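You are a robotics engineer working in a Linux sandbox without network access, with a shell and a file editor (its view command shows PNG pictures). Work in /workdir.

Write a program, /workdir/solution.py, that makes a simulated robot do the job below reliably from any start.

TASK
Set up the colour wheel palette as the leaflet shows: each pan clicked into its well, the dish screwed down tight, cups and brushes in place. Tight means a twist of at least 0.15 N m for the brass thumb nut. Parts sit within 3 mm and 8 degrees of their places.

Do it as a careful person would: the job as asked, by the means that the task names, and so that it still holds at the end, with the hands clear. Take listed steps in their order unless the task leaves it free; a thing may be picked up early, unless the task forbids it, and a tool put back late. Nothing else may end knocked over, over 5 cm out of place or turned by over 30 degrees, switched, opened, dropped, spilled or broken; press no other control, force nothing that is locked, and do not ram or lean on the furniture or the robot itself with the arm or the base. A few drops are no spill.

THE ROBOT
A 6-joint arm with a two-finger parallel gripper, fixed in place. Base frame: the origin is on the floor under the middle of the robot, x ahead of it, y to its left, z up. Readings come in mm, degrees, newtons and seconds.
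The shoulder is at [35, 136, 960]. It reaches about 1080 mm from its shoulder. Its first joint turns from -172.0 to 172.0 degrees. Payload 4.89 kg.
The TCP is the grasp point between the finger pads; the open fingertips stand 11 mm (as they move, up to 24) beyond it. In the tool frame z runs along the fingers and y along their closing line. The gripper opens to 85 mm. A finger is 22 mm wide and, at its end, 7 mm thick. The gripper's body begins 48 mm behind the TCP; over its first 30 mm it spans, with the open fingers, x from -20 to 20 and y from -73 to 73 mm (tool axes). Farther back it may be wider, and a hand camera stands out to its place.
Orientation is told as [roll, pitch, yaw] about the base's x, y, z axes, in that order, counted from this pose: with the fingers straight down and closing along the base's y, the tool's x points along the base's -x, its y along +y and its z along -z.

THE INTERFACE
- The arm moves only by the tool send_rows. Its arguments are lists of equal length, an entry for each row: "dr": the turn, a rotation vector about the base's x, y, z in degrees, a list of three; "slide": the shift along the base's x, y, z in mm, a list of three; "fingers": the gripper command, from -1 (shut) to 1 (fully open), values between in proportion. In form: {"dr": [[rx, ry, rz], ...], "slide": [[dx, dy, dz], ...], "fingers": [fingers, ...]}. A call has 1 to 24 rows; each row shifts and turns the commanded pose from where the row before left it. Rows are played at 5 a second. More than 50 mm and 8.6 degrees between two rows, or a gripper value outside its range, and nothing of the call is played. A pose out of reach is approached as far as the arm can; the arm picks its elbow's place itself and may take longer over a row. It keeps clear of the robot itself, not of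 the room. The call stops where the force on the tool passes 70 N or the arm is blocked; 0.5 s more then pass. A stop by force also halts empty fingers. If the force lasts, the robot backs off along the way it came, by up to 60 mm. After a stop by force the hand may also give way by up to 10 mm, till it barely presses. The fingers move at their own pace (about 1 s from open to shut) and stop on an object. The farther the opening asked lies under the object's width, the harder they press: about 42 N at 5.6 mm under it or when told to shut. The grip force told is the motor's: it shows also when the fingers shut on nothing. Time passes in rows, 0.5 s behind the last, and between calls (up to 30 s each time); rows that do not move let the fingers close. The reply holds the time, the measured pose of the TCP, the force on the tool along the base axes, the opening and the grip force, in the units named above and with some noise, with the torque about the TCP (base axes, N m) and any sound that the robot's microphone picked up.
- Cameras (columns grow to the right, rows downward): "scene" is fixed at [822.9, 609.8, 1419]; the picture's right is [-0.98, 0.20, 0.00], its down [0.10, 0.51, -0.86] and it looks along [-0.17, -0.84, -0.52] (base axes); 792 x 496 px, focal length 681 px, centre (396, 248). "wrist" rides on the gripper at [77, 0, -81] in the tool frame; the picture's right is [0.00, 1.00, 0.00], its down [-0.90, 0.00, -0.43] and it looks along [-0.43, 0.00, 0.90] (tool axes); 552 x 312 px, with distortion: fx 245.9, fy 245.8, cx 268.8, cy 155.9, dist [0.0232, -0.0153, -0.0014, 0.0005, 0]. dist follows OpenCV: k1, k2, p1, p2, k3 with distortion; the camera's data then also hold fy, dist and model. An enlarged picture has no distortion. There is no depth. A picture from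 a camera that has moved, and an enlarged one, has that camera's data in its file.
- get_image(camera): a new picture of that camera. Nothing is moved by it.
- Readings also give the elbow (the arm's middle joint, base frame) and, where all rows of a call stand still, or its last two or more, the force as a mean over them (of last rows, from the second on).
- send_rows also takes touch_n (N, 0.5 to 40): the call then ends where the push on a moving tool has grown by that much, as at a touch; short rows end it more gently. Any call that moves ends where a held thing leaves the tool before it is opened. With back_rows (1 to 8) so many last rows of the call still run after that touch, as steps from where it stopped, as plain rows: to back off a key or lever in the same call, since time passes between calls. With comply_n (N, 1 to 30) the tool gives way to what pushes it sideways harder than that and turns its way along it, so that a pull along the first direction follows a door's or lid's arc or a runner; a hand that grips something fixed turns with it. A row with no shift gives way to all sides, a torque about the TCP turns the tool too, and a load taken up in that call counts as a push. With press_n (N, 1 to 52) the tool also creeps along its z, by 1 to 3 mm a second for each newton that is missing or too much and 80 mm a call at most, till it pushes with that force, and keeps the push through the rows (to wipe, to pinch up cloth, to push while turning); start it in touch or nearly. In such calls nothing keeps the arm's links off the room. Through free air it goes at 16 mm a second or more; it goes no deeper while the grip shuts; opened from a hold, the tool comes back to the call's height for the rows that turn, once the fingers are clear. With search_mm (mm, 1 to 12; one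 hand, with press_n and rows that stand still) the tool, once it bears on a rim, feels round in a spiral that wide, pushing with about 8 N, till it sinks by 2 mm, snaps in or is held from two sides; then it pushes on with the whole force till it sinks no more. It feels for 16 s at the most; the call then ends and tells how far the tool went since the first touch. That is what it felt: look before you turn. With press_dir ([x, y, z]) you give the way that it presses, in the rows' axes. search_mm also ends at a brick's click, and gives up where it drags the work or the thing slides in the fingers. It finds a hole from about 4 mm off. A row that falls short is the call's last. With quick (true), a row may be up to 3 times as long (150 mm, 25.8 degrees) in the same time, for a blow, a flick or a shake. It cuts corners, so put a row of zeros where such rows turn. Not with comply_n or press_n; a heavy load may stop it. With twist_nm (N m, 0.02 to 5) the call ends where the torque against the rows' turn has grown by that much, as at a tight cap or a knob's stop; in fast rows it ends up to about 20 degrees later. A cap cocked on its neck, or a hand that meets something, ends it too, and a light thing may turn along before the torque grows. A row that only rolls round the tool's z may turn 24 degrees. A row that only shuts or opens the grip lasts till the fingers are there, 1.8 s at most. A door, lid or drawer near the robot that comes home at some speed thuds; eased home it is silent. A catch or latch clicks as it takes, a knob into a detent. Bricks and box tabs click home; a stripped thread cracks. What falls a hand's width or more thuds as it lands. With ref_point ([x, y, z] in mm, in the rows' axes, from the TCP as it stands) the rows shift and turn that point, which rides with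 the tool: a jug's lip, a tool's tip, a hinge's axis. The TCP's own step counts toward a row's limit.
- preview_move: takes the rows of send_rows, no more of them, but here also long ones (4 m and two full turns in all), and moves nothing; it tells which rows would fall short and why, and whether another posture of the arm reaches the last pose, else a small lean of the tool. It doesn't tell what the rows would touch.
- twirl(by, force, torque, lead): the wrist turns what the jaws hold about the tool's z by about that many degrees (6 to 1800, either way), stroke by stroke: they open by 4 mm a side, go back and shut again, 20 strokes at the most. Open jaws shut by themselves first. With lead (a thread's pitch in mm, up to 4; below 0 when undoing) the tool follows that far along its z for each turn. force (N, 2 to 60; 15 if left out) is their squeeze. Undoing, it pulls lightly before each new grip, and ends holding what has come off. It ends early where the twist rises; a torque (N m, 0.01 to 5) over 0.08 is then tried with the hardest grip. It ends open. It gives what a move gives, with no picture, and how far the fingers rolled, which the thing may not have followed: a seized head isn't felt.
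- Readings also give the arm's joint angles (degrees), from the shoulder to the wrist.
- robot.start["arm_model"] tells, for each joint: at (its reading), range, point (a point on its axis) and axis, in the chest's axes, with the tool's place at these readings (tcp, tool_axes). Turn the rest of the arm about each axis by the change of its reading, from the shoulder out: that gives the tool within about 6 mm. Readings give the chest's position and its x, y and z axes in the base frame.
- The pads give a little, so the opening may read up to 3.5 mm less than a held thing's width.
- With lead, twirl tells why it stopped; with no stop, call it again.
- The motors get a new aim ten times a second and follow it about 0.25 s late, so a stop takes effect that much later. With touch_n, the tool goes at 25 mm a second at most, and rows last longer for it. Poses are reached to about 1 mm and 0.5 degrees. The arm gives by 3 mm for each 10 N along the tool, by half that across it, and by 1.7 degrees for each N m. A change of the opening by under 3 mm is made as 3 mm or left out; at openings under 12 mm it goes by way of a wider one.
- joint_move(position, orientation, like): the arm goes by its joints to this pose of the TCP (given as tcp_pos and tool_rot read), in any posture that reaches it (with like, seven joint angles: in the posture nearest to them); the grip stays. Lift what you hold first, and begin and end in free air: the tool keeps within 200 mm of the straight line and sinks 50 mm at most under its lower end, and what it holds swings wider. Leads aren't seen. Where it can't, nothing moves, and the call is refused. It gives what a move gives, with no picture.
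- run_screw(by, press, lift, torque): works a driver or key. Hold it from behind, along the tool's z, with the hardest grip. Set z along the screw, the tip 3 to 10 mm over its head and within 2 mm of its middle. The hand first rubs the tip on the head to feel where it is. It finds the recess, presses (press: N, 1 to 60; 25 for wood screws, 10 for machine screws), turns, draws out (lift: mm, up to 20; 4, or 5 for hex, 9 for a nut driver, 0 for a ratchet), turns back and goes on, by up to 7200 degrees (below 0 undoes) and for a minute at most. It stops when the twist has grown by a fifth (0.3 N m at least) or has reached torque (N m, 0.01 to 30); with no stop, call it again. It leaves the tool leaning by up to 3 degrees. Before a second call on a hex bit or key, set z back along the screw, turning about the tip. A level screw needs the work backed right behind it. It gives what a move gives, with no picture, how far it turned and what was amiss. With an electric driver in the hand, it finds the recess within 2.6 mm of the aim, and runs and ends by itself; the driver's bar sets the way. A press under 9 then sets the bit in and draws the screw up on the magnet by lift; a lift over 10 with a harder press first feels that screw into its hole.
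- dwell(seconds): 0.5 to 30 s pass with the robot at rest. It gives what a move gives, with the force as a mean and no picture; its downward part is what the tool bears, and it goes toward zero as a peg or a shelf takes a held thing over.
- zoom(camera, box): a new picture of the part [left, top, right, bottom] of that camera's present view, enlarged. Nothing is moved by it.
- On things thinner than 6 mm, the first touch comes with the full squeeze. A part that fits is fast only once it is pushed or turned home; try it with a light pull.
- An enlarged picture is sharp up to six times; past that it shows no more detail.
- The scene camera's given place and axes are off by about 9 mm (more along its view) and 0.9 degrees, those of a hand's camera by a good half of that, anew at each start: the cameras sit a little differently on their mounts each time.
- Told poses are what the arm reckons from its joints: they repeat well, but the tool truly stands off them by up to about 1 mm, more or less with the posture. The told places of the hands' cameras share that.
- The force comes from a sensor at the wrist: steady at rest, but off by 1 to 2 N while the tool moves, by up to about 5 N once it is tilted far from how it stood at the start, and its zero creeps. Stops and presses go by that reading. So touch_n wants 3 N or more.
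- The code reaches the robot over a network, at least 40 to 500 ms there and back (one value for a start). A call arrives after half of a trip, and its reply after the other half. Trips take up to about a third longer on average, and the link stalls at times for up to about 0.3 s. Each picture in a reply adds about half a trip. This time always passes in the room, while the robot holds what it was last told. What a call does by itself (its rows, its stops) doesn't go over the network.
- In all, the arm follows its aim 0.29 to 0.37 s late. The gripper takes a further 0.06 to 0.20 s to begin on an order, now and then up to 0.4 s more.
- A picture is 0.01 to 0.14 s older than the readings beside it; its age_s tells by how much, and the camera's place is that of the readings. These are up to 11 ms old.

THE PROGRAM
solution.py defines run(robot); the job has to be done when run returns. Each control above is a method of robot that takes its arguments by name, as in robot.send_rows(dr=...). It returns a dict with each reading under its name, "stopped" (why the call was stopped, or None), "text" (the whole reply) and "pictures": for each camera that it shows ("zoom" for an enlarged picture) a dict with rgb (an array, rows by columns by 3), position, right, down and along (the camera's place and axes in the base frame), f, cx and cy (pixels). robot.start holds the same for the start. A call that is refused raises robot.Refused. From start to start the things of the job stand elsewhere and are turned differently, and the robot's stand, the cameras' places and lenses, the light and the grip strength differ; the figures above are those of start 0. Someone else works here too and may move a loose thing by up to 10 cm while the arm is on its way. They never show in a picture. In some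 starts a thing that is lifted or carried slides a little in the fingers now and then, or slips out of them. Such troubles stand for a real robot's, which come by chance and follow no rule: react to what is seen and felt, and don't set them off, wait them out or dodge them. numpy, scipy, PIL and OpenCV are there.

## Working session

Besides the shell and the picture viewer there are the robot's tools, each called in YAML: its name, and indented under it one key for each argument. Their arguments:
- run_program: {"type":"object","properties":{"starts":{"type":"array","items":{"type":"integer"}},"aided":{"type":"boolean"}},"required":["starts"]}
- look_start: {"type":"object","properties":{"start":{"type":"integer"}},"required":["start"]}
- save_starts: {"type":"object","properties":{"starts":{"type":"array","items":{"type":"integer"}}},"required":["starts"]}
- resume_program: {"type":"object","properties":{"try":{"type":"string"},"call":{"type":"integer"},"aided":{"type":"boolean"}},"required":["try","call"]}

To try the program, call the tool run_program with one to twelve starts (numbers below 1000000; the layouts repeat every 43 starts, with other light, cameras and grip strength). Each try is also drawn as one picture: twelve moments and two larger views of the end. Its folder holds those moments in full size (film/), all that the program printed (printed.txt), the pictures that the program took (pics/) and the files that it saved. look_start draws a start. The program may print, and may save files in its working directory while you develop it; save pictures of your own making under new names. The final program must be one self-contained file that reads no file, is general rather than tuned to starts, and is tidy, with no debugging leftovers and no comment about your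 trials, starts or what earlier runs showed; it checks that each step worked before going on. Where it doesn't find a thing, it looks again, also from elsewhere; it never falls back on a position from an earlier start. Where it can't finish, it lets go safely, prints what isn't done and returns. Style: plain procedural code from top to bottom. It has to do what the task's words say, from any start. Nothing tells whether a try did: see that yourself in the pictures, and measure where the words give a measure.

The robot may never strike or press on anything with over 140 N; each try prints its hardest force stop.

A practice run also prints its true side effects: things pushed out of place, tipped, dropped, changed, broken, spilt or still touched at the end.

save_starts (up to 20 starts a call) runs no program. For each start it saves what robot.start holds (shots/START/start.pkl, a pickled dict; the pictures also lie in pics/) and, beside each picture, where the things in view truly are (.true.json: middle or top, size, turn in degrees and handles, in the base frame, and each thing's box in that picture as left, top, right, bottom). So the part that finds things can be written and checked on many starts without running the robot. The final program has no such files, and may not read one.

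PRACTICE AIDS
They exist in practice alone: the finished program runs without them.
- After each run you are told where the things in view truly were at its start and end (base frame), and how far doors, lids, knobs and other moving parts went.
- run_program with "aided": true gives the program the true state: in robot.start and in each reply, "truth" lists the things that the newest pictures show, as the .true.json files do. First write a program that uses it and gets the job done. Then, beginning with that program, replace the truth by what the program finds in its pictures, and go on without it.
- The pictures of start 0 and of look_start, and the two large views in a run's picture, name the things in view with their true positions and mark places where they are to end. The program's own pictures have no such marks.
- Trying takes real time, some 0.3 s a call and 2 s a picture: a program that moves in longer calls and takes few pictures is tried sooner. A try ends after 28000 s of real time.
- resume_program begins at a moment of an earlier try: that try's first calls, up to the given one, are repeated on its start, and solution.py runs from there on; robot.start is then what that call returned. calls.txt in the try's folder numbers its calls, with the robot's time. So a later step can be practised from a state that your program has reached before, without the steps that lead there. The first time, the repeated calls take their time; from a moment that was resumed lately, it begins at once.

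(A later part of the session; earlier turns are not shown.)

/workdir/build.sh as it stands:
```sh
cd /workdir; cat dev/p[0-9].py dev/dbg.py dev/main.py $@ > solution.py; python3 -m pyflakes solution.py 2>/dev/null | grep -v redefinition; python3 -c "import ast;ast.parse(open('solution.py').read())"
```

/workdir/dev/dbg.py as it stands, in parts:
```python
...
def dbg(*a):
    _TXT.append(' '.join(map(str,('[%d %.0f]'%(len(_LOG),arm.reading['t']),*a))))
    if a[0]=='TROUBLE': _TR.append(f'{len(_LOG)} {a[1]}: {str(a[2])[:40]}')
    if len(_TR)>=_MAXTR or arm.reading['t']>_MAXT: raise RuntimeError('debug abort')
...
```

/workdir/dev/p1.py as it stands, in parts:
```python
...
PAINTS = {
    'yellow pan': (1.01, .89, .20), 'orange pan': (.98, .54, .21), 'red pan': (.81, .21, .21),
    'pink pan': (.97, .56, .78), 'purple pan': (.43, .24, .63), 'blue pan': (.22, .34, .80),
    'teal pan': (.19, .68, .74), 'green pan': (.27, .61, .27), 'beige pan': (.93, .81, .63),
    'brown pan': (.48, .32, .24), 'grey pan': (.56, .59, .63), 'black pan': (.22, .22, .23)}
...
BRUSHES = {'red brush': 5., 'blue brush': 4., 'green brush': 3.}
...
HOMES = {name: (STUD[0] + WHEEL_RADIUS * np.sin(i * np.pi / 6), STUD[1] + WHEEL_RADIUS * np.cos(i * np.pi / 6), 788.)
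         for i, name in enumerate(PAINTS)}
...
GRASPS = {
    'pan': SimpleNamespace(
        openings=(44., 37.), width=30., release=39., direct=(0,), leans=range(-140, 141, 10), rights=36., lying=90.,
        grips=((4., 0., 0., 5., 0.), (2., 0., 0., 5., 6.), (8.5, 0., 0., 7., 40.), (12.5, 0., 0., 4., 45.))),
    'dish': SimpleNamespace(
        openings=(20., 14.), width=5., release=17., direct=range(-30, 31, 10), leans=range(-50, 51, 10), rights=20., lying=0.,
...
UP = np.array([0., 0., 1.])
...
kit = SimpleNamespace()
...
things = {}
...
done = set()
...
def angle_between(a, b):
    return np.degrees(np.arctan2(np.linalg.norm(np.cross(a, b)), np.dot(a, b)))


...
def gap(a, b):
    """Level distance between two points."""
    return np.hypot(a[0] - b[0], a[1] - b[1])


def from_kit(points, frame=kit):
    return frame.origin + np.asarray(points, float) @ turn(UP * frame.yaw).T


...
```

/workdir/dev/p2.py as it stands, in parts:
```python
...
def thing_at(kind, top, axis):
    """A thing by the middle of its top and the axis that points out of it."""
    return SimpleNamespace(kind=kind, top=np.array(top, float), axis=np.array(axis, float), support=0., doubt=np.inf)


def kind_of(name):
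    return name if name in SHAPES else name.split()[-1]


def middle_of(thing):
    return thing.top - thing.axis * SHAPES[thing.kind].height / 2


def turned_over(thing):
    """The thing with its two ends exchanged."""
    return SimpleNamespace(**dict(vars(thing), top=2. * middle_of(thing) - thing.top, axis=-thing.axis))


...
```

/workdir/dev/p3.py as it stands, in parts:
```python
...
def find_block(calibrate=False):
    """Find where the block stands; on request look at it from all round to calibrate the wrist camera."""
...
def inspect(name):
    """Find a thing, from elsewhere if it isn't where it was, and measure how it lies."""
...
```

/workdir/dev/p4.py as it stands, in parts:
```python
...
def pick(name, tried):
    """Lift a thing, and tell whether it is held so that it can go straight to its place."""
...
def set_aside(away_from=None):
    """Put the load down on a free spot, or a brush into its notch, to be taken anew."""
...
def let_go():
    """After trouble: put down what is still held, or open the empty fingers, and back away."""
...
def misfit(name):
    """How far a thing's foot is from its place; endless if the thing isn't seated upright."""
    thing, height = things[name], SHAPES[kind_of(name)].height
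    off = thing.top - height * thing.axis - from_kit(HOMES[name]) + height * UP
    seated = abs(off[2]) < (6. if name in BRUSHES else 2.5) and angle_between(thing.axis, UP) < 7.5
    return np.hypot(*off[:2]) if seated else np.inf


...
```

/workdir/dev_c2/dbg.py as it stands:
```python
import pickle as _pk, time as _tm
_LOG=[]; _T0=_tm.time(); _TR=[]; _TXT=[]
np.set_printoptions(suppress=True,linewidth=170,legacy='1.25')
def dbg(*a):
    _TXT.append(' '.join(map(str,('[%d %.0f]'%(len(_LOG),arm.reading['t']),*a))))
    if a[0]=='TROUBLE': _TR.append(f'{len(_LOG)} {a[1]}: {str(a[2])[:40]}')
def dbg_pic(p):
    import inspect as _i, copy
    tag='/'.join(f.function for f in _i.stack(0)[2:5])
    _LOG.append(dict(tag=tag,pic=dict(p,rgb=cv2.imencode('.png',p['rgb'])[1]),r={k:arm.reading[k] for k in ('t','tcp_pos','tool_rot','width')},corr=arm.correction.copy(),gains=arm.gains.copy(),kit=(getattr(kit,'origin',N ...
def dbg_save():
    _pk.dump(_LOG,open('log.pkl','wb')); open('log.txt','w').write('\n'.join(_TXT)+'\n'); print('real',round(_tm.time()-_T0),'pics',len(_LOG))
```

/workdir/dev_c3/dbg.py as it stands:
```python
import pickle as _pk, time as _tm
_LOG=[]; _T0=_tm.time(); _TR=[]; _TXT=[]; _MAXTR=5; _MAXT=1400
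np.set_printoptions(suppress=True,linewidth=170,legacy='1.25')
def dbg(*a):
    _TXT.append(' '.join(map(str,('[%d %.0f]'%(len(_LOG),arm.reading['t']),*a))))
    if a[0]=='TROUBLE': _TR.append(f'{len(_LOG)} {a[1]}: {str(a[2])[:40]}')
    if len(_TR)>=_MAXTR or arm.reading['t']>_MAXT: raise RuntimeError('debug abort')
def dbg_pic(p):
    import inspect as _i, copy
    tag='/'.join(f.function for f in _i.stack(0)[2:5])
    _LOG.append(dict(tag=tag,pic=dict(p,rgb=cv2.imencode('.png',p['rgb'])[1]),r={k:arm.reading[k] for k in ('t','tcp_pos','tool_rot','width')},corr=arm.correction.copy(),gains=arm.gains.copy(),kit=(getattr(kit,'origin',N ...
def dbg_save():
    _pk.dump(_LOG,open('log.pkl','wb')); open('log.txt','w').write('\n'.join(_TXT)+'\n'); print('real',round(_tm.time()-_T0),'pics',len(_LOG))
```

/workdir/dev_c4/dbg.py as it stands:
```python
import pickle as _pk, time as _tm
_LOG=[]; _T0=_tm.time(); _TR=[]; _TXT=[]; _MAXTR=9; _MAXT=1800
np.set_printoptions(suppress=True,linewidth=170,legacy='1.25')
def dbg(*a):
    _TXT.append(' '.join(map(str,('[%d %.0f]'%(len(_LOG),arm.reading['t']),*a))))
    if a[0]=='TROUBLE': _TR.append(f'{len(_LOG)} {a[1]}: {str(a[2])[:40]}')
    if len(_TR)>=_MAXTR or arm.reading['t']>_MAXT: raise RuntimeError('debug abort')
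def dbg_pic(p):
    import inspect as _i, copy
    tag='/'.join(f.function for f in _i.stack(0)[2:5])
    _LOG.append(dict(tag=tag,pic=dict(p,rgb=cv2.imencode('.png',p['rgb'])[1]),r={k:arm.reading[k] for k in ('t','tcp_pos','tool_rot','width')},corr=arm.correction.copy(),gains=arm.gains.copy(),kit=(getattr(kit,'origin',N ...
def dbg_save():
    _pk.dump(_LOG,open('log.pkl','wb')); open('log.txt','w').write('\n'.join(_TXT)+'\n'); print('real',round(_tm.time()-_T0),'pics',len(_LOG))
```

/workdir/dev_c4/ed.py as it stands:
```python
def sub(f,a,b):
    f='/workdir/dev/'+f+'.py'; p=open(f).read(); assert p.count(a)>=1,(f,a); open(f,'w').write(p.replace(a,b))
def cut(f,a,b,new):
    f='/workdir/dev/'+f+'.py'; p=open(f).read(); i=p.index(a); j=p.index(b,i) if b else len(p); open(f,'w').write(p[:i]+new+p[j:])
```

```bash
cd /workdir && cat dev/p4.py; cat dev/dbg.py dev/main.py; cat dev/ed.py
```

```text
# ------------------------------------------------------ taking and placing

def plan_grasp(name, tried):
    """The best tool pose for taking a thing, unlike those tried, with its lean from the thing's axis and its opening."""
    thing = things[name]
    shape, grasp = SHAPES[thing.kind], GRASPS[thing.kind]
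    frame, tip = swing(UP, thing.axis), fingertip(grasp.width)
    first = bearing(thing.axis if thing.axis[2] < .99 else -hand_pose()[1][:, 0])
    choices = []
    for heading in first + np.arange(0., 360., 15.):
        for lean in grasp.leans:
            axes = frame @ hand_axes(heading, lean)
            tilt = angle_between(axes[:, 2], -UP)
            if tilt > 52.:
                continue
            cost = effort(axes) + .08 * tilt + 25. * abs(axes[2, 1]) * (lean != 0)
            cost += .3 * abs(lean - (60 if thing.kind in BRUSHES else 0)) + 30. * (lean not in grasp.direct)
            for depth, x, y, back, extra in grasp.grips:
                place = thing.top - depth * thing.axis - axes @ [x, y, tip - back]
                extra += 8. * sum(abs(axes[:, 1] @ a[:, 1]) > .85 and gap(place, p) < 14. for p, a in tried)
                choices += [(cost + extra + 15. * i, place, axes, lean, opening) for i, opening in enumerate(grasp.openings)]
    cylinders = obstacles(name)
    if name == 'dish':
        cylinders.append((thing.top - 11.5 * thing.axis, thing.axis, shape.radius, 1.))
    hands = {opening: hand_balls(opening) for opening in (*grasp.openings, grasp.width)}

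    def hindrance(place, axes, _, opening):
        hover = place - 30. * axes[:, 2]
        poses = [(p, axes) for p in (place, (place + hover) / 2, hover, hover + 20. * UP, hover + 45. * UP)]
        if not all(reachable(*pose) for pose in (poses[0], poses[-1], (place + 65. * UP, axes))):
            return np.inf
        apart = np.minimum(room(poses, hands[opening], cylinders), room(poses[:1], hands[grasp.width], cylinders))
        if name == 'dish' and apart[-1] > .8:
            apart = apart[:-1]
        return crowding(apart)

    plan = cheapest(choices, hindrance)
    if plan is None:
        raise Hemmed('the hand has no way to it')
    return plan


def holds():
    """Whether the load is between the fingers."""
    return -3.2 < arm.reading['width'] - GRASPS[arm.load.kind].width < 3.5


def check_hold():
    if not holds():
        dbg('LOST', arm.load_name, arm.reading['width'])  #dbg
        raise Trouble('it is not in the fingers')


def load_pose():
    """The load as it is in the room."""
    place, axes = hand_pose()
    return thing_at(arm.load.kind, place + axes @ arm.load.top, axes @ arm.load.axis)


def take_as_load(name):
    """Note how a thing sits between the shut fingers, which have centred it."""
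    thing, (place, axes) = things.pop(name), hand_pose()
    top, axis = (thing.top - place) @ axes, thing.axis @ axes
    top[1] = np.sign(top[1]) * (SHAPES['dish'].radius - arm.reading['width'] / 2) if name == 'dish' else 0.
    arm.load, arm.load_name = thing_at(thing.kind, top, unit(axis * [1., 0., 1.])), name


def unscrew():
    """Turn the held nut off the stud."""
    for _ in range(5):
        arm.reading = arm.robot.twirl(by=-720., force=30., lead=-PITCH)
        dbg('untwirl', arm.reading['stopped'], arm.reading['width'], arm.reading['tcp_pos'])  #dbg
        if arm.reading['width'] < GRASPS['nut'].width + 2.:
            return
    release()
    raise Trouble('it is stuck on the stud')


def grip(name, tried):
    """Shut the fingers on a thing, and tell the hand's lean from its axis."""
    thing = things[name]
    place, axes, lean, arm.opening = plan_grasp(name, tried)
    tried.append((place, axes))
    dbg('pick', name, 'lean', lean, 'tilt', round(angle_between(axes[:, 2], -UP)), 'at', to_kit(place).round(), 'open', arm.opening, 'depth', round((thing.top - place) @ thing.axis))  #dbg
    travel(place - 30. * axes[:, 2], axes, rest=1)
    view = close_up(thing)
    frontal = shows_ring(thing) and (name == 'dish' or unit(view.place - thing.top) @ thing.axis > .6)
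    still = fit_thing([view], thing, across(view), (3., 1.5), top_edges if frontal else silhouette_edges)
    dbg('  still', (still.top - thing.top).round(1), round(still.support, 2))  #dbg
    if still.support < .3 * thing.support or np.linalg.norm(still.top - thing.top) > (2. if lean == 0 else 3.5):
        raise Trouble('it has moved')
    if move(place, axes, 5., touch_n=6.) and np.linalg.norm(hand_pose()[0] - place) > 2.5:
        raise Trouble('the fingers met something')
    settle(place, axes, .9)
    set_opening(0.)
    take_as_load(name)
    check_hold()
    return lean


def pick(name, tried):
    """Lift a thing, and tell whether it is held so that it can go straight to its place."""
    on_stud = name == 'nut' and gap(things[name].top, from_kit(HOMES[name])) < 4.
    lean = grip(name, tried)
    if on_stud:
        unscrew()
    shift(25. * UP, 8.)
    check_hold()
    return lean in GRASPS[arm.load.kind].direct


def brush_slide(view, brush, closing):
    """How far a held brush has slid between the pads, by where its handle begins and ends in a picture."""
    shape, steps = SHAPES[brush.kind], np.arange(-14., 14.01, .125)
    hue = view.image @ np.float32(HUES[brush.kind])
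    facing = unit(np.cross(np.cross(brush.axis, view.place - brush.top), brush.axis))
    ways, offsets = [closing], [0.]
    for (depth, radius), outward in zip(shape.parts[0][::2], (brush.axis, -brush.axis)):
        end = brush.top - depth * brush.axis + radius * facing
        way = unit(np.cross(closing, end - view.place))
        way *= np.sign(way @ outward)
        points = end + steps[:, None] * way + np.linspace(-.3, .3, 5)[:, None, None] * shape.radius * closing
        profile = gaussian_filter1d(sample(hue, project(view, points)).mean(0), 4.)
        at, height = peaks(np.nan_to_num(-np.gradient(profile)[None, 12:]) * (profile[:-12] > 0.), steps[12:])
        dbg('    end', at.round(1), height.round(2))  #dbg
        if height[0] < .1:
            raise Trouble('it sits badly in the fingers')
        ways.append(way)
        offsets.append(at[0])
    return np.linalg.solve(ways, offsets)


def measure_load():
    """See whether the load has slid or tipped in the fingers, and note how it sits now."""
    check_hold()
    load, (place, axes) = load_pose(), hand_pose()
    view = close_up(load)
    if load.kind in BRUSHES:
        found = thing_at(load.kind, load.top + brush_slide(view, load, axes[:, 1]), load.axis)
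    else:
        lever = load.top - place - axes[:, 2] * (fingertip(arm.reading['width']) - 5.)
        hinges = {'dish': [np.cross(axes[:, 1], load.axis)], 'nut': axes.T[:2]}.get(load.kind, [])
        moves = np.array([np.eye(6)[2]] + [np.r_[np.radians(np.cross(hinge, lever)), hinge] for hinge in hinges])
        fits = [fit_thing([view], thing_at(load.kind, load.top - drop * UP, load.axis), moves, (2., 1.))
                for drop in (0., 3.5, 7., -3.5)]
        found = max(fits, key=lambda fit: fit.support)
        dbg('    fits', [(round((f.top - load.top)[2], 1), round(f.support, 2)) for f in fits])  #dbg
    tipped = angle_between(found.axis, load.axis)
    dbg('  slide', (found.top - load.top).round(1), round(tipped, 1), round(found.support, 2))  #dbg
    if load.kind not in BRUSHES and found.support < .25:
        raise Trouble('it sits badly in the fingers')
    if np.linalg.norm(found.top - load.top) > (3. if load.kind == 'dish' else 1.5) or tipped > 4.:
        arm.load = thing_at(load.kind, (found.top - place) @ axes, found.axis @ axes)
    if load.kind == 'nut' and tipped > 4.:
        raise Trouble('it has tipped in the fingers')


def pose_for(top, axes, axis=UP):
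    """The tool pose, nearest to these axes, that has the load's top at a point and its axis as given."""
    axes = swing(axes @ arm.load.axis, axis) @ axes
    return top - axes @ arm.load.top, axes


def plan_release(choices):
    """The best of the tool poses (cost, place, axes) at which the load could be let go."""
    balls, cylinders = hand_balls(GRASPS[arm.load.kind].release), obstacles()

    def hindrance(place, axes):
        poses = [(place + way, axes) for d in (0., 12., 25., 45.) for way in (d * UP, -d * axes[:, 2])]
        if not all(reachable(*pose) for pose in (poses[0], poses[-2], poses[-1])):
            return np.inf
        apart = room(poses, balls, cylinders)
        apart[:3] += 1.
        return crowding(apart)

    plan = cheapest(choices, hindrance)
    if plan is None:
        raise Trouble('the hand has no room to put it down')
    return plan


def poses_at(top, axis=UP):
    """The tool poses (cost, place, axes) that bring the load's top to a point and its axis to a direction."""
    axes = pose_for(top, hand_pose()[1], axis)[1]
    turned = [turn(axis * angle) @ axes for angle in range(0, 360, 10)]
    return [(effort(a) + 25. * abs(a[2, 1]) + 10. * a[2, 2], top - a @ arm.load.top, a) for a in turned]


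def release():
    """Open the fingers and back away; the load is noted where it is."""
    thing = load_pose()
    set_opening(GRASPS[thing.kind].release)
    things[arm.load_name] = thing
    arm.load = arm.load_name = None
    shift(-40. * hand_pose()[1][:, 2], 12.)


def free_spots(away_from):
    """Places (cost, point) on a flat surface where the load can rest and be taken from above."""
    radius, here, spots = SHAPES[arm.load.kind].radius, load_pose().top, []
    ball, cylinders = np.array([[0., 0., 5., radius]]), obstacles()
    for x in np.arange(-340., 350., 20.):
        for y in np.arange(-320., 130., 20.):
            inside = box_distance(np.array([x, y]), BOARD)
            floor = from_kit([x, y, BOARD_Z if inside < 0. else TABLE_Z], station)
            stretch = posture(floor + 90. * UP, hand_axes(bearing(floor - arm.shoulder))).stretch
            spare = room([(floor, np.eye(3))], ball, cylinders)[2:].min()
            if (abs(inside) > radius + 14. and 330. < stretch < ARM_REACH - 20. and spare > 12.
                    and (away_from is None or gap(floor, away_from) > 130.)):
                spots.append((gap(floor, here) / 30. + max(60. - spare, 0.) / 3 + max(stretch - 650., 0.) / 20., floor))
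    return spots


def resting_place(away_from):
    """A tool pose for putting the load down: so that it ends upright if the hand can do that, or else lying."""
    name, grasp = arm.load_name, GRASPS[arm.load.kind]
    if name in BRUSHES:
        notch, along = from_kit([NOTCHES[name], NOTCH_Y, NOTCH_Z + BRUSHES[name]], station), level(station.yaw + 90.)
        return plan_release([(cost + abs(slide) / 2, place + slide * along, axes)
                             for cost, place, axes in poses_at(notch, along) for slide in (0., 10., 20., -10., -20.)])
    points, hand, pitches = skin(arm.load)[:, :3], hand_balls(grasp.release), []
    for pitch in range(-50, 51, 5):
        axes = hand_axes(0., pitch)
        tilt, lowest = angle_between(axes @ arm.load.axis, UP), (points @ axes[2]).min()
        cost = tilt if tilt <= grasp.rights else 100. + abs(tilt - grasp.lying)
        pitches.append((cost + 100. * max(lowest + 2. - (hand[:, :3] @ axes[2] - hand[:, 3]).min(), 0.), pitch, lowest))
    _, pitch, lowest = min(pitches)
    middle, choices, spots = middle_of(arm.load), [], free_spots(away_from)
    for heading in range(0, 360, 15):
        axes = hand_axes(heading, pitch)
        cost = effort(axes) + 5. * (axes @ arm.load.axis) @ unit((load_pose().top - arm.shoulder) * [1., 1., 0.])
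        offset = np.r_[axes[:2] @ middle, lowest]
        choices += [(cost + more, floor - offset, axes) for more, floor in spots]
    return plan_release(choices)


def set_aside(away_from=None):
    """Put the load down on a free spot, or a brush into its notch, to be taken anew."""
    place, axes = resting_place(away_from)
    if arm.load.kind not in BRUSHES:
        travel(place + 65. * UP, axes, rest=2)
        note(snap())
        place, axes = resting_place(away_from)
    dbg('aside', arm.load_name, to_kit(place).round(), 'tilt', round(angle_between(axes[:, 2], -UP)))  #dbg
    travel(place + 14. * UP, axes, rest=1)
    shift(-24. * UP, 2., touch_n=4.)
    check_hold()
    release()


def lower(top, axes, sink, force):
    """Lower the load from just over its place till it bears; tell how far above its seat that is."""
    measure_load()
    start = pose_for(top + (sink + 2.5) * UP, axes)
    move(*start, 10.)
    settle(*start)
    arm.clicked = False
    shift(-(sink + 14.) * UP, 2., touch_n=force)
    check_hold()
    dbg('  lower', arm.load_name, (load_pose().top - top).round(1), arm.clicked, arm.reading['ft_force'])  #dbg
    return load_pose().top[2] - top[2]


def press(**options):
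    """Push the load down where it is, and ease off."""
    send(np.zeros((3, 3)), np.zeros((3, 3)), press_dir=[0., 0., -1.], **options)
    dbg('  press', options, to_kit(load_pose().top).round(1), arm.clicked, arm.reading['ft_force'])  #dbg
    shift(np.clip(.3 * arm.reading['ft_force'][2] - .5, 0., 14.) * UP, 4., rest=1)
    check_hold()


def click_in(top, axes, sink):
    """Press the held pan into its well till it clicks, feeling for the well if the pan stays on its edge."""
    if lower(top, axes, sink, 5.) < sink / 2 and not arm.clicked:
        press(press_n=24.)
    if not arm.clicked:
        press(press_n=24., search_mm=3.)
    if not arm.clicked:
        press(press_n=40.)
    if not arm.clicked and not shift(12. * UP, 1.5, touch_n=4.):
        raise Trouble('it doesn\'t click in')


def feel_in(top, axes, sink):
    """Set the load into its place. Where it lands on the edge, feel for the hole or try a little aside."""
    kind = arm.load.kind
    ahead = unit(np.cross(axes[:, 1], UP))
    for a, b in ((0, 0), (1, 0), (-1, 0), (0, 1), (0, -1), (2, 0), (-2, 0)):
        nudge = (a * ahead + b * np.cross(UP, ahead)) * (2.5 if kind in BRUSHES else 1.5)
        left = lower(top + nudge, axes, sink, 7. if kind in BRUSHES else 4.)
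        if kind == 'nut' and left > sink / 2:
            press(press_n=8., search_mm=3.)
            left = load_pose().top[2] - top[2]
        if -10. < left < sink / 2:
            return
        shift((sink + 9. - left) * UP, 8., rest=1)
        if left < 0.:
            break
    raise Trouble('it doesn\'t go in')


def bring_home(name):
    """Carry the load to its place and set it in."""
    kind, top = arm.load.kind, from_kit(HOMES[name])
    sink = {'pan': 6., 'cup': 6., 'dish': STUD_Z - BLOCK_Z, 'nut': 4.3}.get(kind, HOLDER_Z - BLOCK_Z)
    if kind == 'nut':
        top[2] = STUD_Z + SHAPES['nut'].height - sink
    axes = plan_release(poses_at(top))[1]
    travel(*pose_for(top + (sink + 14.) * UP, axes), rest=1)
    (click_in if kind == 'pan' else feel_in)(top, axes, sink)


def tighten():
    """Run the nut down the stud till the twist rises, and tell whether it did."""
    place, axes = hand_pose()
    for turns in range(2, 14, 2):
        arm.reading = arm.robot.twirl(by=720., force=20., torque=TIGHT, lead=PITCH)
        arm.opening = arm.reading['width']
        dbg('twirl', arm.reading['fingers rolled'], arm.reading['stopped'], arm.reading['tcp_pos'], arm.reading['wrist_torque'])  #dbg
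        if 'torque asked for' in (arm.reading['stopped'] or ''):
            return True
        now = hand_pose()[1]
        move(place - min(turns * PITCH, 7.5) * UP, swing(now[:, 2], axes[:, 2]) @ now, 3., rest=1)
    return False


def fallen(name):
    """A thing as it is first looked for when it has left the fingers: right under where it was."""
    top, shape = things[name].top, SHAPES[kind_of(name)]
    if name in HOMES and gap(top, from_kit(HOMES[name])) < 6.:
        return at_home(name)
    axis, height = (level(station.yaw + 90.), shape.radius) if name in BRUSHES else (UP, shape.height)
    return thing_at(kind_of(name), [*top[:2], floor_under(top) + height], axis)


def let_go():
    """After trouble: put down what is still held, or open the empty fingers, and back away."""
    name = arm.load_name
    if name is None:
        if hand_pose()[0][2] < CLEAR_Z + 30.:
            shift(-30. * hand_pose()[1][:, 2], 12.)
        return
    try:
        check_hold()
        set_aside()
    except Trouble:
        if arm.reading['width'] > GRASPS[arm.load.kind].width - 3.2:
            shift(-150. * UP, 5., touch_n=4.)
        release()
        things[name] = fallen(name)


def misfit(name):
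    """How far a thing's foot is from its place; endless if the thing isn't seated upright."""
    thing, height = things[name], SHAPES[kind_of(name)].height
    off = thing.top - height * thing.axis - from_kit(HOMES[name]) + height * UP
    seated = abs(off[2]) < (6. if name in BRUSHES else 2.5) and angle_between(thing.axis, UP) < 7.5
    return np.hypot(*off[:2]) if seated else np.inf


def clear_the_way(name):
    """Move the nearest loose thing that the hand can take away from a thing that is hemmed in, if there is one."""
    here = things[name].top
    near = [n for n in things if n != name and n not in done and n not in BRUSHES and gap(things[n].top, here) < 110.]
    for other in sorted(near, key=lambda n: gap(things[n].top, here) - SHAPES[things[n].kind].radius):
        try:
            before, found = things[other], measure(other)
            if not found:
                del things[other]
                return True
            found.doubt, things[other] = 0., found
            if gap(found.top, before.top) < 15.:
                pick(other, [])
                set_aside(here)
            return True
        except Trouble as trouble:
            dbg('TROUBLE', other, 'clearing', trouble)  #dbg
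            let_go()
    return False


def straighten(name):
    """Set a brush upright that leans in its hole."""
    brush, home = things[name], from_kit(HOMES[name])
    brush.axis = unit(np.r_[(brush.top - home)[:2], SHAPES[name].height])
    grip(name, [])
    upright = pose_for(np.r_[home[:2], brush.top[2]], hand_pose()[1])
    move(*upright, 1., rest=1)
    settle(*upright, .4)
    dbg('  straight', (load_pose().top - home).round(1), arm.reading['ft_force'])  #dbg
    release()


def put_in_place(name):
    """Bring a thing to its place and see that it is there. Tell why that failed, if it did."""
    tried, fastened, why = [], name not in PAINTS and name != 'nut', 'it did not stay in its place'
    done.discard(name)
    for _ in range(9):
        try:
            thing = inspect(name)
            leans = name in BRUSHES and gap(thing.top, from_kit(HOMES[name])) > 2.6
            if kit.touched and (misfit(name) > 2. or leans):
                find_block()
                leans = leans and gap(thing.top, from_kit(HOMES[name])) > 2.6
            kit.touched = False
            if leans and misfit(name) < 5.:
                why = 'it leans in its hole'
                straighten(name)
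            elif fastened and misfit(name) < 2.8:
                if name in PAINTS:
                    kit.origin = kit.origin + .5 * (thing.top - from_kit(HOMES[name])) * [1., 1., 0.]
                done.add(name)
                dbg('DONE', name, round(misfit(name), 1))  #dbg
                return None
            elif pick(name, tried):
                kit.touched, fastened = True, False
                bring_home(name)
                fastened = tighten() if name == 'nut' else True
                release()
            else:
                set_aside()
                tried.clear()
        except Trouble as trouble:
            dbg('TROUBLE', name, trouble)  #dbg
            why = str(trouble)
            let_go()
            if name not in things or isinstance(trouble, Hemmed) and not clear_the_way(name):
                break
    return why


def survey():
    """Find the station in the scene picture, and then the block and the loose things with the wrist camera."""
    scene = camera_of(arm.robot.start['pictures']['scene'])
    tint = np.clip(warmth(cv2.GaussianBlur(scene.image, (0, 0), 1.)), -.3, 1.3)
    _, kit.origin, kit.yaw = match_plan(scene, tint, 758., (0., 0.), 1500., 6., range(-180, 180, 3), station_plan)
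    vars(station).update(vars(kit))
    place, axes = hand_pose()
    move(np.r_[place[:2], 920.], axes)
    views = find_block(calibrate=True)
    vars(station).update(vars(kit))
    for view in views:
        note(view)
    for _ in scan():
        if all([is_known(name) for name in HOMES]):
            break


def run(robot):
    arm.robot, arm.reading = robot, robot.start
    arm.shoulder = np.array(robot.start['chest position']) + robot.start['arm_model']['point'][0]
    arm.offset, arm.correction, arm.gains = np.zeros(3), np.zeros(6), np.ones(3)
    arm.opening, arm.load, arm.load_name, arm.clicked = 85., None, None, False
    kit.touched = False
    things.clear()
    unsure.clear()
    done.clear()

    reasons = dict.fromkeys(HOMES, 'the work did not get that far')
    try:
        survey()
        for stage in (PAINTS, ['dish'], ['nut'], CUPS, BRUSHES):
            if 'dish' in stage:
                find_block()
            for name in 2 * list(stage):
                if name not in done and (name != 'nut' or 'dish' in done):
                    reasons[name] = put_in_place(name)
        for name in (*CUPS, *BRUSHES):
            if name in done:
                reasons[name] = put_in_place(name)
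        look_from(0., -200., 1040.)
    except (Trouble, robot.Refused) as trouble:
        print(f'The work was broken off: {trouble}.')
        let_go()
    for name in HOMES:
        if name not in done:
            print(f'The {name} is not in place: {reasons[name]}.')
import pickle as _pk, time as _tm
_LOG=[]; _T0=_tm.time(); _TR=[]; _TXT=[]; _MAXTR=14; _MAXT=2400
np.set_printoptions(suppress=True,linewidth=170,legacy='1.25')
def dbg(*a):
    _TXT.append(' '.join(map(str,('[%d %.0f]'%(len(_LOG),arm.reading['t']),*a))))
    if a[0]=='TROUBLE': _TR.append(f'{len(_LOG)} {a[1]}: {str(a[2])[:40]}')
    if len(_TR)>=_MAXTR or arm.reading['t']>_MAXT: raise RuntimeError('debug abort')
def dbg_pic(p):
    import inspect as _i, copy
    tag='/'.join(f.function for f in _i.stack(0)[2:5])
    _LOG.append(dict(tag=tag,pic=dict(p,rgb=cv2.imencode('.png',p['rgb'])[1]),r={k:arm.reading[k] for k in ('t','tcp_pos','tool_rot','width')},corr=arm.correction.copy(),gains=arm.gains.copy(),kit=(getattr(kit,'origin',None),getattr(kit,'yaw',None)),station=dict(vars(station)),things=copy.deepcopy(things),load=copy.deepcopy(arm.load),offset=arm.offset.copy(),shoulder=arm.shoulder))
def dbg_save():
    _pk.dump(_LOG,open('log.pkl','wb')); open('log.txt','w').write('\n'.join(_TXT)+'\n'); print('real',round(_tm.time()-_T0),'pics',len(_LOG))
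_run = run
def run(robot):
    import traceback, itertools
    try: _run(robot)
    except Exception as e: print('debug abort') if 'debug abort' in str(e) else traceback.print_exc(file=__import__('sys').stdout)
    g=[list(v) for _,v in itertools.groupby(_TR,key=lambda s:s.split(' ',1)[1])]
    dbg_save(); print('SUMMARY done', len(done), '; '.join(v[0].replace('it is not in the fingers','lost')+(f' x{len(v)}' if len(v)>1 else '') for v in g))
def sub(f,a,b):
    f='/workdir/dev/'+f+'.py'; p=open(f).read(); assert p.count(a)>=1,(f,a); open(f,'w').write(p.replace(a,b))
def cut(f,a,b,new):
    f='/workdir/dev/'+f+'.py'; p=open(f).read(); i=p.index(a); j=p.index(b,i) if b else len(p); open(f,'w').write(p[:i]+new+p[j:])
```

```bash
cd /workdir && cp -r dev dev_c5 && python3 - <<'E'
import sys; sys.path.insert(0,'dev')
from ed import *
sub('p4','still.support < .3 * thing.support','still.support < .45 * thing.support')
cut('p4','def misfit(name):','def clear_the_way','''def misfit(name):
    """How far a thing's top is from its place; endless if the thing isn't seated upright."""
    thing, home = things[name], from_kit(HOMES[name])
    seated = abs(thing.top[2] - home[2]) < (6. if name in BRUSHES else 2.5) and angle_between(thing.axis, UP) < 7.5
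    return gap(thing.top, home) if seated else np.inf


''')
cut('p4',"            leans = name in BRUSHES and gap(thing.top","                why = 'it leans in its hole'",'''            if kit.touched and misfit(name) > 2.:
                find_block()
            kit.touched = False
            if name in BRUSHES and 2.6 < misfit(name) < 11.:
''')
E
sed -n '/^def put_in_place/,/^def survey/p' dev/p4.py; sh build.sh; cat tmp/chk.py; ls; ls runs 2>/dev/null | tail
```

```text
def put_in_place(name):
    """Bring a thing to its place and see that it is there. Tell why that failed, if it did."""
    tried, fastened, why = [], name not in PAINTS and name != 'nut', 'it did not stay in its place'
    done.discard(name)
    for _ in range(9):
        try:
            thing = inspect(name)
            if kit.touched and misfit(name) > 2.:
                find_block()
            kit.touched = False
            if name in BRUSHES and 2.6 < misfit(name) < 11.:
                why = 'it leans in its hole'
                straighten(name)
            elif fastened and misfit(name) < 2.8:
                if name in PAINTS:
                    kit.origin = kit.origin + .5 * (thing.top - from_kit(HOMES[name])) * [1., 1., 0.]
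                done.add(name)
                dbg('DONE', name, round(misfit(name), 1))  #dbg
                return None
            elif pick(name, tried):
                kit.touched, fastened = True, False
                bring_home(name)
                fastened = tighten() if name == 'nut' else True
                release()
            else:
                set_aside()
                tried.clear()
        except Trouble as trouble:
            dbg('TROUBLE', name, trouble)  #dbg
            why = str(trouble)
            let_go()
            if name not in things or isinstance(trouble, Hemmed) and not clear_the_way(name):
                break
    return why


def survey():
# usage: python3 tmp/chk.py run...  (events of a run's log)
import sys,re
for run in sys.argv[1:]:
    print('==',run)
    for l in open(f'/workdir/runs/{run}/log.txt'):
        l=re.sub(r' +',' ',l.replace('np.float64','')).strip()
        m=re.search(r'slide \[ ?(\S+) (\S+) (\S+) ?\]',l)
        if any(k in l for k in ('TROUBLE','not there','aside','straight','held thing','thud','travel room','untwirl')) or m and max(abs(float(v)) for v in m.groups())>2.5 or re.search(r'inspect .*brush.* 8\d\d',l): print(l[:120])
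build.sh
dev
dev_c2
dev_c3
dev_c4
dev_c5
pics
runs
shots
solution.py
start0
tmp
020_start7
020_start9
021_start1
021_start14
021_start15
021_start19
021_start2
021_start25
021_start27
021_start4
```

```bash
cd /workdir && cat tmp/x3.py; echo ------; cat tmp/x.py; echo -----; cat tmp/lg.sh; cat tmp/vl.py
```

```text
# staged test: drop things on purpose during the carry
_MAXTR=40; _MAXT=3000
_bh = bring_home
_rng=np.random.default_rng()
_LEFT={n:1 for n in HOMES}
for _n in list(PAINTS)[5:]: _LEFT[_n]=0
def bring_home(name):
    if _LEFT[name]:
        _LEFT[name]-=1
        kind, top = arm.load.kind, from_kit(HOMES[name])
        axes = plan_release(poses_at(top))[1]
        goal=pose_for(top + 30. * UP, axes); here=hand_pose()
        f=_rng.uniform(.1,.95); path=path_between(here,goal,15.); p,a=path[int(f*len(path))]
        balls=np.r_[hand_balls(60.),skin(arm.load)]
        p=np.r_[p[:2],CLEAR_Z+4-(balls[:,:3]@a[2]-balls[:,3]).min()]
        while room([(p,a)],balls,obstacles()).min()<10: p[2]+=5
        travel(p,a); dbg('DROP',name,to_kit(load_pose().top).round())
        set_opening(GRASPS[kind].release); set_opening(0.); check_hold()
    _bh(name)
_pp=put_in_place
def put_in_place(name):
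    return _pp(name) if name in CUPS or name in BRUSHES else 'skip'
_pr=print
def print(*a,**k):
    if 'skip' not in str(a) and 'that far' not in str(a): _pr(*a,**k)
_MAXTR=22; _MAXT=1500
------

# staged test: topple things on purpose, then put them in place
_MAXTR=8; _MAXT=2000
_pp = put_in_place
def _flip(name, times):
    """lay it on its side (times=1) or stand it on its head (2)"""
    g=GRASPS[kind_of(name)]; keep=(g.leans,g.rights)
    inspect(name); g.leans=(-50,-40,40,50); g.rights=-1
    pick(name,[]); set_aside(); g.leans,g.rights=keep
    if times==2:
        inspect(name); things[name]=turned_over(things[name]); pick(name,[]); set_aside()
    t=things[name]; things[name]=thing_at(t.kind,middle_of(t)+[12,-9,50],UP); dbg('FLIPPED',name,times)
_PLAN={'yellow pan':1,'grey pan':2,'rear cup':1,'front cup':2}
def put_in_place(name):
    if name in _PLAN and name not in done:
        try: _flip(name,_PLAN.pop(name))
        except Trouble as t: dbg('TROUBLE',name,'flip '+str(t)); let_go()
        return _pp(name)
    if name=='red brush':
        r=_pp(name)
        if 'x' not in done:
            for d in ([4,0,0],[0,-4,0]):
                inspect(name); grip(name,[]); shift(np.array(d,float),1.,rest=1); release(); r=_pp(name)
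            done.add('x')
        return r
-----
# usage: lg.sh run from to  (picture index range), compact
sed 's/np.float64//g' runs/$1/log.txt | awk -v a=$2 -v b=$3 '{k=substr($1,2)+0; if(k>=a && k<=b) print}' | grep -v -E "settle|standing|match|force on the tool changed|  fits" | sed -E 's/ +/ /g' | cut -c1-${4:-130}
import sys
exec(open('/workdir/dev/off.py').read())
# usage: vl.py run cols scale idx...   (idx: a:b or n or tag)
L=load(sys.argv[1]); cols=int(sys.argv[2]); sc=float(sys.argv[3]); idx=[]
for a in sys.argv[4:]:
    if ':' in a: idx+=list(range(len(L)))[slice(*[int(v) if v else None for v in a.split(':')])]
    elif a.lstrip('-').isdigit(): idx.append(int(a)%len(L))
    else: idx+=[k for k,l in enumerate(L) if a in l['tag']]
ims=[]
for k in idx:
    i=bgr(L[k]['pic']['rgb'],sc); text(i,f"{k} {L[k]['tag']}"); ims.append(i)
mont(ims,cols); print(len(L),idx)
```

```bash
cd /workdir && cat > tmp/x4.py <<'E'

# staged test: take the tightened nut off again, and put it back; then a cup on its head
_MAXTR=8; _MAXT=2000
_pp = put_in_place
def _flip(name, times):
    g=GRASPS[kind_of(name)]; keep=(g.leans,g.rights)
    inspect(name); g.leans=(-50,-40,40,50); g.rights=-1
    pick(name,[]); set_aside(); g.leans,g.rights=keep
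    if times==2:
        inspect(name); things[name]=turned_over(things[name]); pick(name,[]); set_aside()
    t=things[name]; things[name]=thing_at(t.kind,middle_of(t)+[12,-9,50],UP); dbg('FLIPPED',name,times)
_PLAN={'front cup':2}
def put_in_place(name):
    if name in PAINTS or name in BRUSHES or name=='rear cup': return 'skip'
    if name in _PLAN and name not in done:
        try: _flip(name,_PLAN.pop(name))
        except Trouble as t: dbg('TROUBLE',name,'flip '+str(t)); let_go()
    r=_pp(name)
    if name=='nut' and name in done and 'x' not in done:
        done.add('x'); dbg('AGAIN'); r=_pp(name)
    return r
_pr=print
def print(*a,**k):
    if 'skip' not in str(a) and 'that far' not in str(a): _pr(*a,**k)
E
sh build.sh tmp/x4.py
```

```text
(no output)
```

run_program:
  starts: [5,6,8]

```text
start 5: the program ran to its end; ended at 1251 s after 795 calls; force stops 1, the hardest at 70 N; side effects: none; picture: runs/022_start5/film.png
truly, at the start (base frame, mm): palette block middle [661.0, -322.0, 774.0], turned -135.0 degrees; mixing dish middle [513.0, -663.0, 759.0], turned -167.0 degrees; water cup middle [488.0, -403.0, 771.0], turned 47.0 degrees; water cup middle [573.0, -524.0, 771.0], turned 41.0 degrees; short red brush middle [400.0, -533.0, 767.0], turned -135.0 degrees; short blue brush middle [451.0, -477.0, 766.0], turned -135.0 degrees; short green brush middle [422.0, -502.0, 764.0], turned -135.0 degrees; round yellow pan middle [486.0, -187.0, 748.0], turned 122.0 degrees; round orange pan middle [890.0, -48.0, 757.0], turned -154.0 degrees; round red pan middle [987.0, -212.0, 757.0], turned 177.0 degrees; round pink pan middle [954.0, -269.0, 754.0], turned 121.0 degrees; round purple pan middle [871.0, -262.0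, 757.0], turned -135.0 degrees; round blue pan middle [861.0, -106.0, 757.0], turned 114.0 degrees; round teal pan middle [783.0, -174.0, 757.0], turned -135.0 degrees; round green pan middle [915.0, -130.0, 757.0], turned -135.0 degrees; round beige pan middle [756.0, -52.0, 757.0], turned 166.0 degrees
truly, at the end (base frame, mm): palette block middle [553.0, -172.0, 778.0], turned -134.0 degrees; mixing dish middle [581.0, -143.0, 790.0], turned -166.0 degrees; water cup middle [488.0, -403.0, 771.0], turned 47.0 degrees; water cup middle [560.0, -370.0, 772.0], turned -152.0 degrees; short red brush middle [400.0, -532.0, 767.0], turned -135.0 degrees; short blue brush middle [452.0, -477.0, 766.0], turned -135.0 degrees; short green brush middle [423.0, -501.0, 764.0], turned -135.0 degrees; round orange pan middle [890.0, -49.0, 757.0], turned -154.0 degrees; round red pan middle [988.0, -213.0, 757.0], turned 177.0 degrees; round pink pan middle [954.0, -270.0, 754.0], turned 122.0 degrees; round purple pan middle [872.0, -262.0, 757.0], turned -135.0 degrees; round blue pan middle [861.0, -106.0, 757.0], turned 114.0 degrees; round teal pan middle [784.0, -174.0, 757.0], turned -135.0 degrees; round green pan middle [916.0, -131.0, 757.0], turned -135.0 degrees; round beige pan middle [757.0, -52.0, 757.0], turned 166.0 degrees; round brown pan middle [653.0, -50.0, 748.0], turned 135.0 degrees
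The nut is not in place: it is not to be found.
The front cup is not in place: it is not to be found.
real 1236 pics 554
SUMMARY done 2 85 nut: the hand has no way to it; 90 brown pan: clearing; 235 nut: it is not to be found; 258 front cup: the fingers met something x2; 426 front cup: it is not to be found x2

start 6: the program ran to its end; ended at 1055 s after 668 calls; force stops 1, the hardest at 70 N; side effects: water cup broken; picture: runs/022_start6/film.png
truly, at the start (base frame, mm): palette block middle [697.0, -428.0, 774.0], turned -135.0 degrees; mixing dish middle [554.0, -735.0, 759.0], turned -164.0 degrees; water cup middle [506.0, -513.0, 771.0], turned -135.0 degrees; water cup middle [589.0, -607.0, 771.0], turned -175.0 degrees; short red brush middle [435.0, -639.0, 767.0], turned -135.0 degrees; short blue brush middle [487.0, -583.0, 766.0], turned -135.0 degrees; short green brush middle [458.0, -608.0, 764.0], turned -135.0 degrees; round yellow pan middle [808.0, -202.0, 757.0], turned 79.0 degrees; round orange pan middle [885.0, -165.0, 757.0], turned -114.0 degrees; round red pan middle [974.0, -308.0, 757.0], turned 11.0 degrees; round pink pan middle [1069.0, -267.0, 754.0], turned 37.0 degrees; round purple pan middle [921.0, -345.0, 757.0], turned 138.0 degrees; round blue pan middle [621.0, -306.0, 754.0], turned 163.0 degrees; round teal pan middle [819.0, -280.0, 757.0], turned -135.0 degrees; round green pan middle [938.0, -204.0, 757.0], turned -10.0 degrees; round beige pan middle [626.0, -185.0, 748.0], turned -94.0 degrees
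truly, at the end (base frame, mm): palette block middle [503.0, -376.0, 774.0], turned -129.0 degrees; mixing dish middle [527.0, -345.0, 788.0], turned -159.0 degrees; water cup middle [-4332.0, 7539.0, -59988.0], turned 56.0 degrees; water cup middle [584.0, -614.0, 771.0], turned -175.0 degrees; round yellow pan middle [800.0, -207.0, 757.0], turned 79.0 degrees; round orange pan middle [877.0, -169.0, 757.0], turned -113.0 degrees; round red pan middle [967.0, -312.0, 757.0], turned 11.0 degrees; round pink pan middle [1067.0, -268.0, 753.0], turned 36.0 degrees; round blue pan middle [617.0, -297.0, 749.0], turned 152.0 degrees; round teal pan middle [812.0, -285.0, 757.0], turned -135.0 degrees; round green pan middle [931.0, -209.0, 757.0], turned -9.0 degrees; round beige pan middle [626.0, -185.0, 748.0], turned -94.0 degrees; round brown pan middle [865.0, -253.0, 757.0], turned -80.0 degrees; round grey pan middle [856.0, -329.0, 757.0], turned -135.0 degrees; round black pan middle [794.0, -74.0, 748.0], turned 79.0 degrees; brass thumb nut middle [526.0, -345.0, 797.0], turned -26.0 degrees
debug abort
real 1036 pics 446
SUMMARY done 2 86 nut: the hand has no way to it; 91 brown pan: clearing; 248 nut: it is not to be found; 259 front cup: flip the fingers met something; 263 front cup: the fingers met something x3; 446 front cup: it is not to be found

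start 8: the program ran to its end; ended at 1502 s after 715 calls; force stops 2, the hardest at 70 N; side effects: none; picture: runs/022_start8/film.png
truly, at the start (base frame, mm): palette block middle [626.0, -357.0, 774.0], turned -135.0 degrees; mixing dish middle [545.0, -675.0, 758.0], turned -115.0 degrees; water cup middle [427.0, -453.0, 771.0], turned 82.0 degrees; water cup middle [491.0, -499.0, 771.0], turned -135.0 degrees; short red brush middle [365.0, -568.0, 767.0], turned -135.0 degrees; short blue brush middle [416.0, -512.0, 766.0], turned -135.0 degrees; short green brush middle [387.0, -537.0, 764.0], turned -135.0 degrees; round yellow pan middle [534.0, -252.0, 754.0], turned -146.0 degrees; round orange pan middle [804.0, -53.0, 757.0], turned 144.0 degrees; round red pan middle [907.0, -158.0, 757.0], turned 116.0 degrees; round pink pan middle [993.0, -213.0, 757.0], turned -66.0 degrees; round purple pan middle [724.0, -460.0, 757.0], turned -40.0 degrees; round blue pan middle [640.0, -31.0, 748.0], turned -18.0 degrees; round teal pan middle [789.0, -235.0, 757.0], turned 180.0 degrees; round green pan middle [459.0, -182.0, 748.0], turned 177.0 degrees; round beige pan middle [715.0, -182.0, 757.0], turned 67.0 degrees
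truly, at the end (base frame, mm): palette block middle [546.0, -194.0, 785.0], turned -128.0 degrees; mixing dish middle [570.0, -162.0, 797.0], turned -108.0 degrees; water cup middle [330.0, -343.0, 763.0], turned -135.0 degrees; water cup middle [491.0, -499.0, 771.0], turned -135.0 degrees; short red brush middle [364.0, -568.0, 767.0], turned -135.0 degrees; short blue brush middle [416.0, -512.0, 766.0], turned -135.0 degrees; short green brush middle [387.0, -537.0, 764.0], turned -135.0 degrees; round orange pan middle [804.0, -53.0, 757.0], turned 144.0 degrees; round red pan middle [906.0, -158.0, 757.0], turned 116.0 degrees; round pink pan middle [993.0, -213.0, 757.0], turned -66.0 degrees; round purple pan middle [724.0, -460.0, 757.0], turned -40.0 degrees; round blue pan middle [640.0, -31.0, 748.0], turned -18.0 degrees; round teal pan middle [789.0, -235.0, 757.0], turned 180.0 degrees; round beige pan middle [715.0, -182.0, 757.0], turned 67.0 degrees; round grey pan middle [833.0, -365.0, 757.0], turned 152.0 degrees; round black pan middle [724.0, 10.0, 748.0], turned -149.0 degrees
The nut is not in place: it is not to be found.
The front cup is not in place: it did not stay in its place.
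real 1318 pics 370
SUMMARY done 2 86 nut: the hand has no way to it; 91 brown pan: clearing; 245 nut: it is not to be found; 260 front cup: lost
```

```bash
cd /workdir && sh tmp/lg.sh 022_start5 78 125 170; echo; sh tmp/lg.sh 022_start8 84 100 170
```

```text
[78 130] still [ 0. 0.1 -0. ] 0.9
[79 139] slide [ 0.2 -0. 0.7] 1.6 0.8
[79 144] lower nut [-0.1 0.1 -0.4] False [0.1, 0.3, 0.6]
[79 196] twirl 720.0 None [688.8, -292.7, 827.7] [-0.05, 0.04, -0.02]
[79 252] twirl 720.0 None [689.0, -292.6, 825.0] [-0.05, 0.07, 0.0]
[79 306] twirl 720.0 None [689.4, -292.5, 823.6] [-0.04, -0.02, -0.02]
[79 320] twirl 18.0 the twist at the wrist rose to the torque asked for [689.3, -292.2, 822.7] [-0.02, 0.05, -0.02]
[80 325] note brown pan [-39. -0. 805.] 0.8 [-184. -194. 752.]
[82 328] two [0.91, 0.91, 0.31, 0.21, 0.33, 0.31, 0.24, 0.29, 0.31]
[82 328] inspect nut [-39.9 -1. 808.5] tilt 0 sup 0.91
[82 328] DONE nut 1.0
[82 328] AGAIN
[85 336] two [0.86, 0.86, 0.27, 0.17, 0.28, 0.2, 0.25, 0.29, 0.21]
[85 336] inspect nut [-40.1 -0.9 808.8] tilt 1 sup 0.86
[85 336] TROUBLE nut the hand has no way to it
[88 347] two [0.64, 0.64, 0.64]
[88 347] pick brown pan lean 0 tilt 2 at [-40. -0. 825.] open 44.0 depth -17
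[89 351] still [ 0.2 -0.5 0.2] 0.63
[90 362] aside brown pan [ -59. -180. 774.] tilt 0
[90 365] STOP stopped in row 4: the force on the tool passed its limit at 70 N (the [576.2, -154.1, 809.6]
[90 365] TROUBLE brown pan clearing stopped in row 4: the force on the tool passed its limit at 70 N (the readings are from after the stop); the commanded pose is now the
[91 367] aside brown pan [ -59. -180. 774.] tilt 0
[93 378] not there nut
[103 389] note nut [ -77. -223. 776.] 0.0 None
[104 394] note yellow pan [ -63. -182. 810.] 0.82 [ 31. -223. 753.]
[105 394] not there nut
[110 403] note brown pan [-186. -201. 754.] 1.0 [ -60. -180. 793.]

[84 382] note brown pan [-41. 1. 806.] 0.8 [-156. -193. 756.]
[86 387] two [0.94, 0.94, 0.43, 0.37, 0.35, 0.3, 0.39, 0.31, 0.33]
[86 387] inspect nut [-39.9 0.1 808.2] tilt 0 sup 0.94
[86 387] TROUBLE nut the hand has no way to it
[89 401] two [0.74, 0.74, 0.74]
[89 401] pick brown pan lean 0 tilt 0 at [-40. 0. 825.] open 44.0 depth -17
[90 404] still [ 0. -0. 0.] 0.63
[91 415] aside brown pan [-100. -180. 774.] tilt 0
[91 418] STOP stopped in row 4: the force on the tool passed its limit at 70 N (the [571.7, -159.5, 829.9]
[91 418] TROUBLE brown pan clearing stopped in row 4: the force on the tool passed its limit at 70 N (the readings are from after the stop); the commanded pose is now the
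[92 420] aside brown pan [-100. -180. 774.] tilt 0
[92 424] STOP stopped in row 5: the force on the tool passed its limit at 70 N (the [572.3, -161.5, 816.4]
[94 431] not there nut
```

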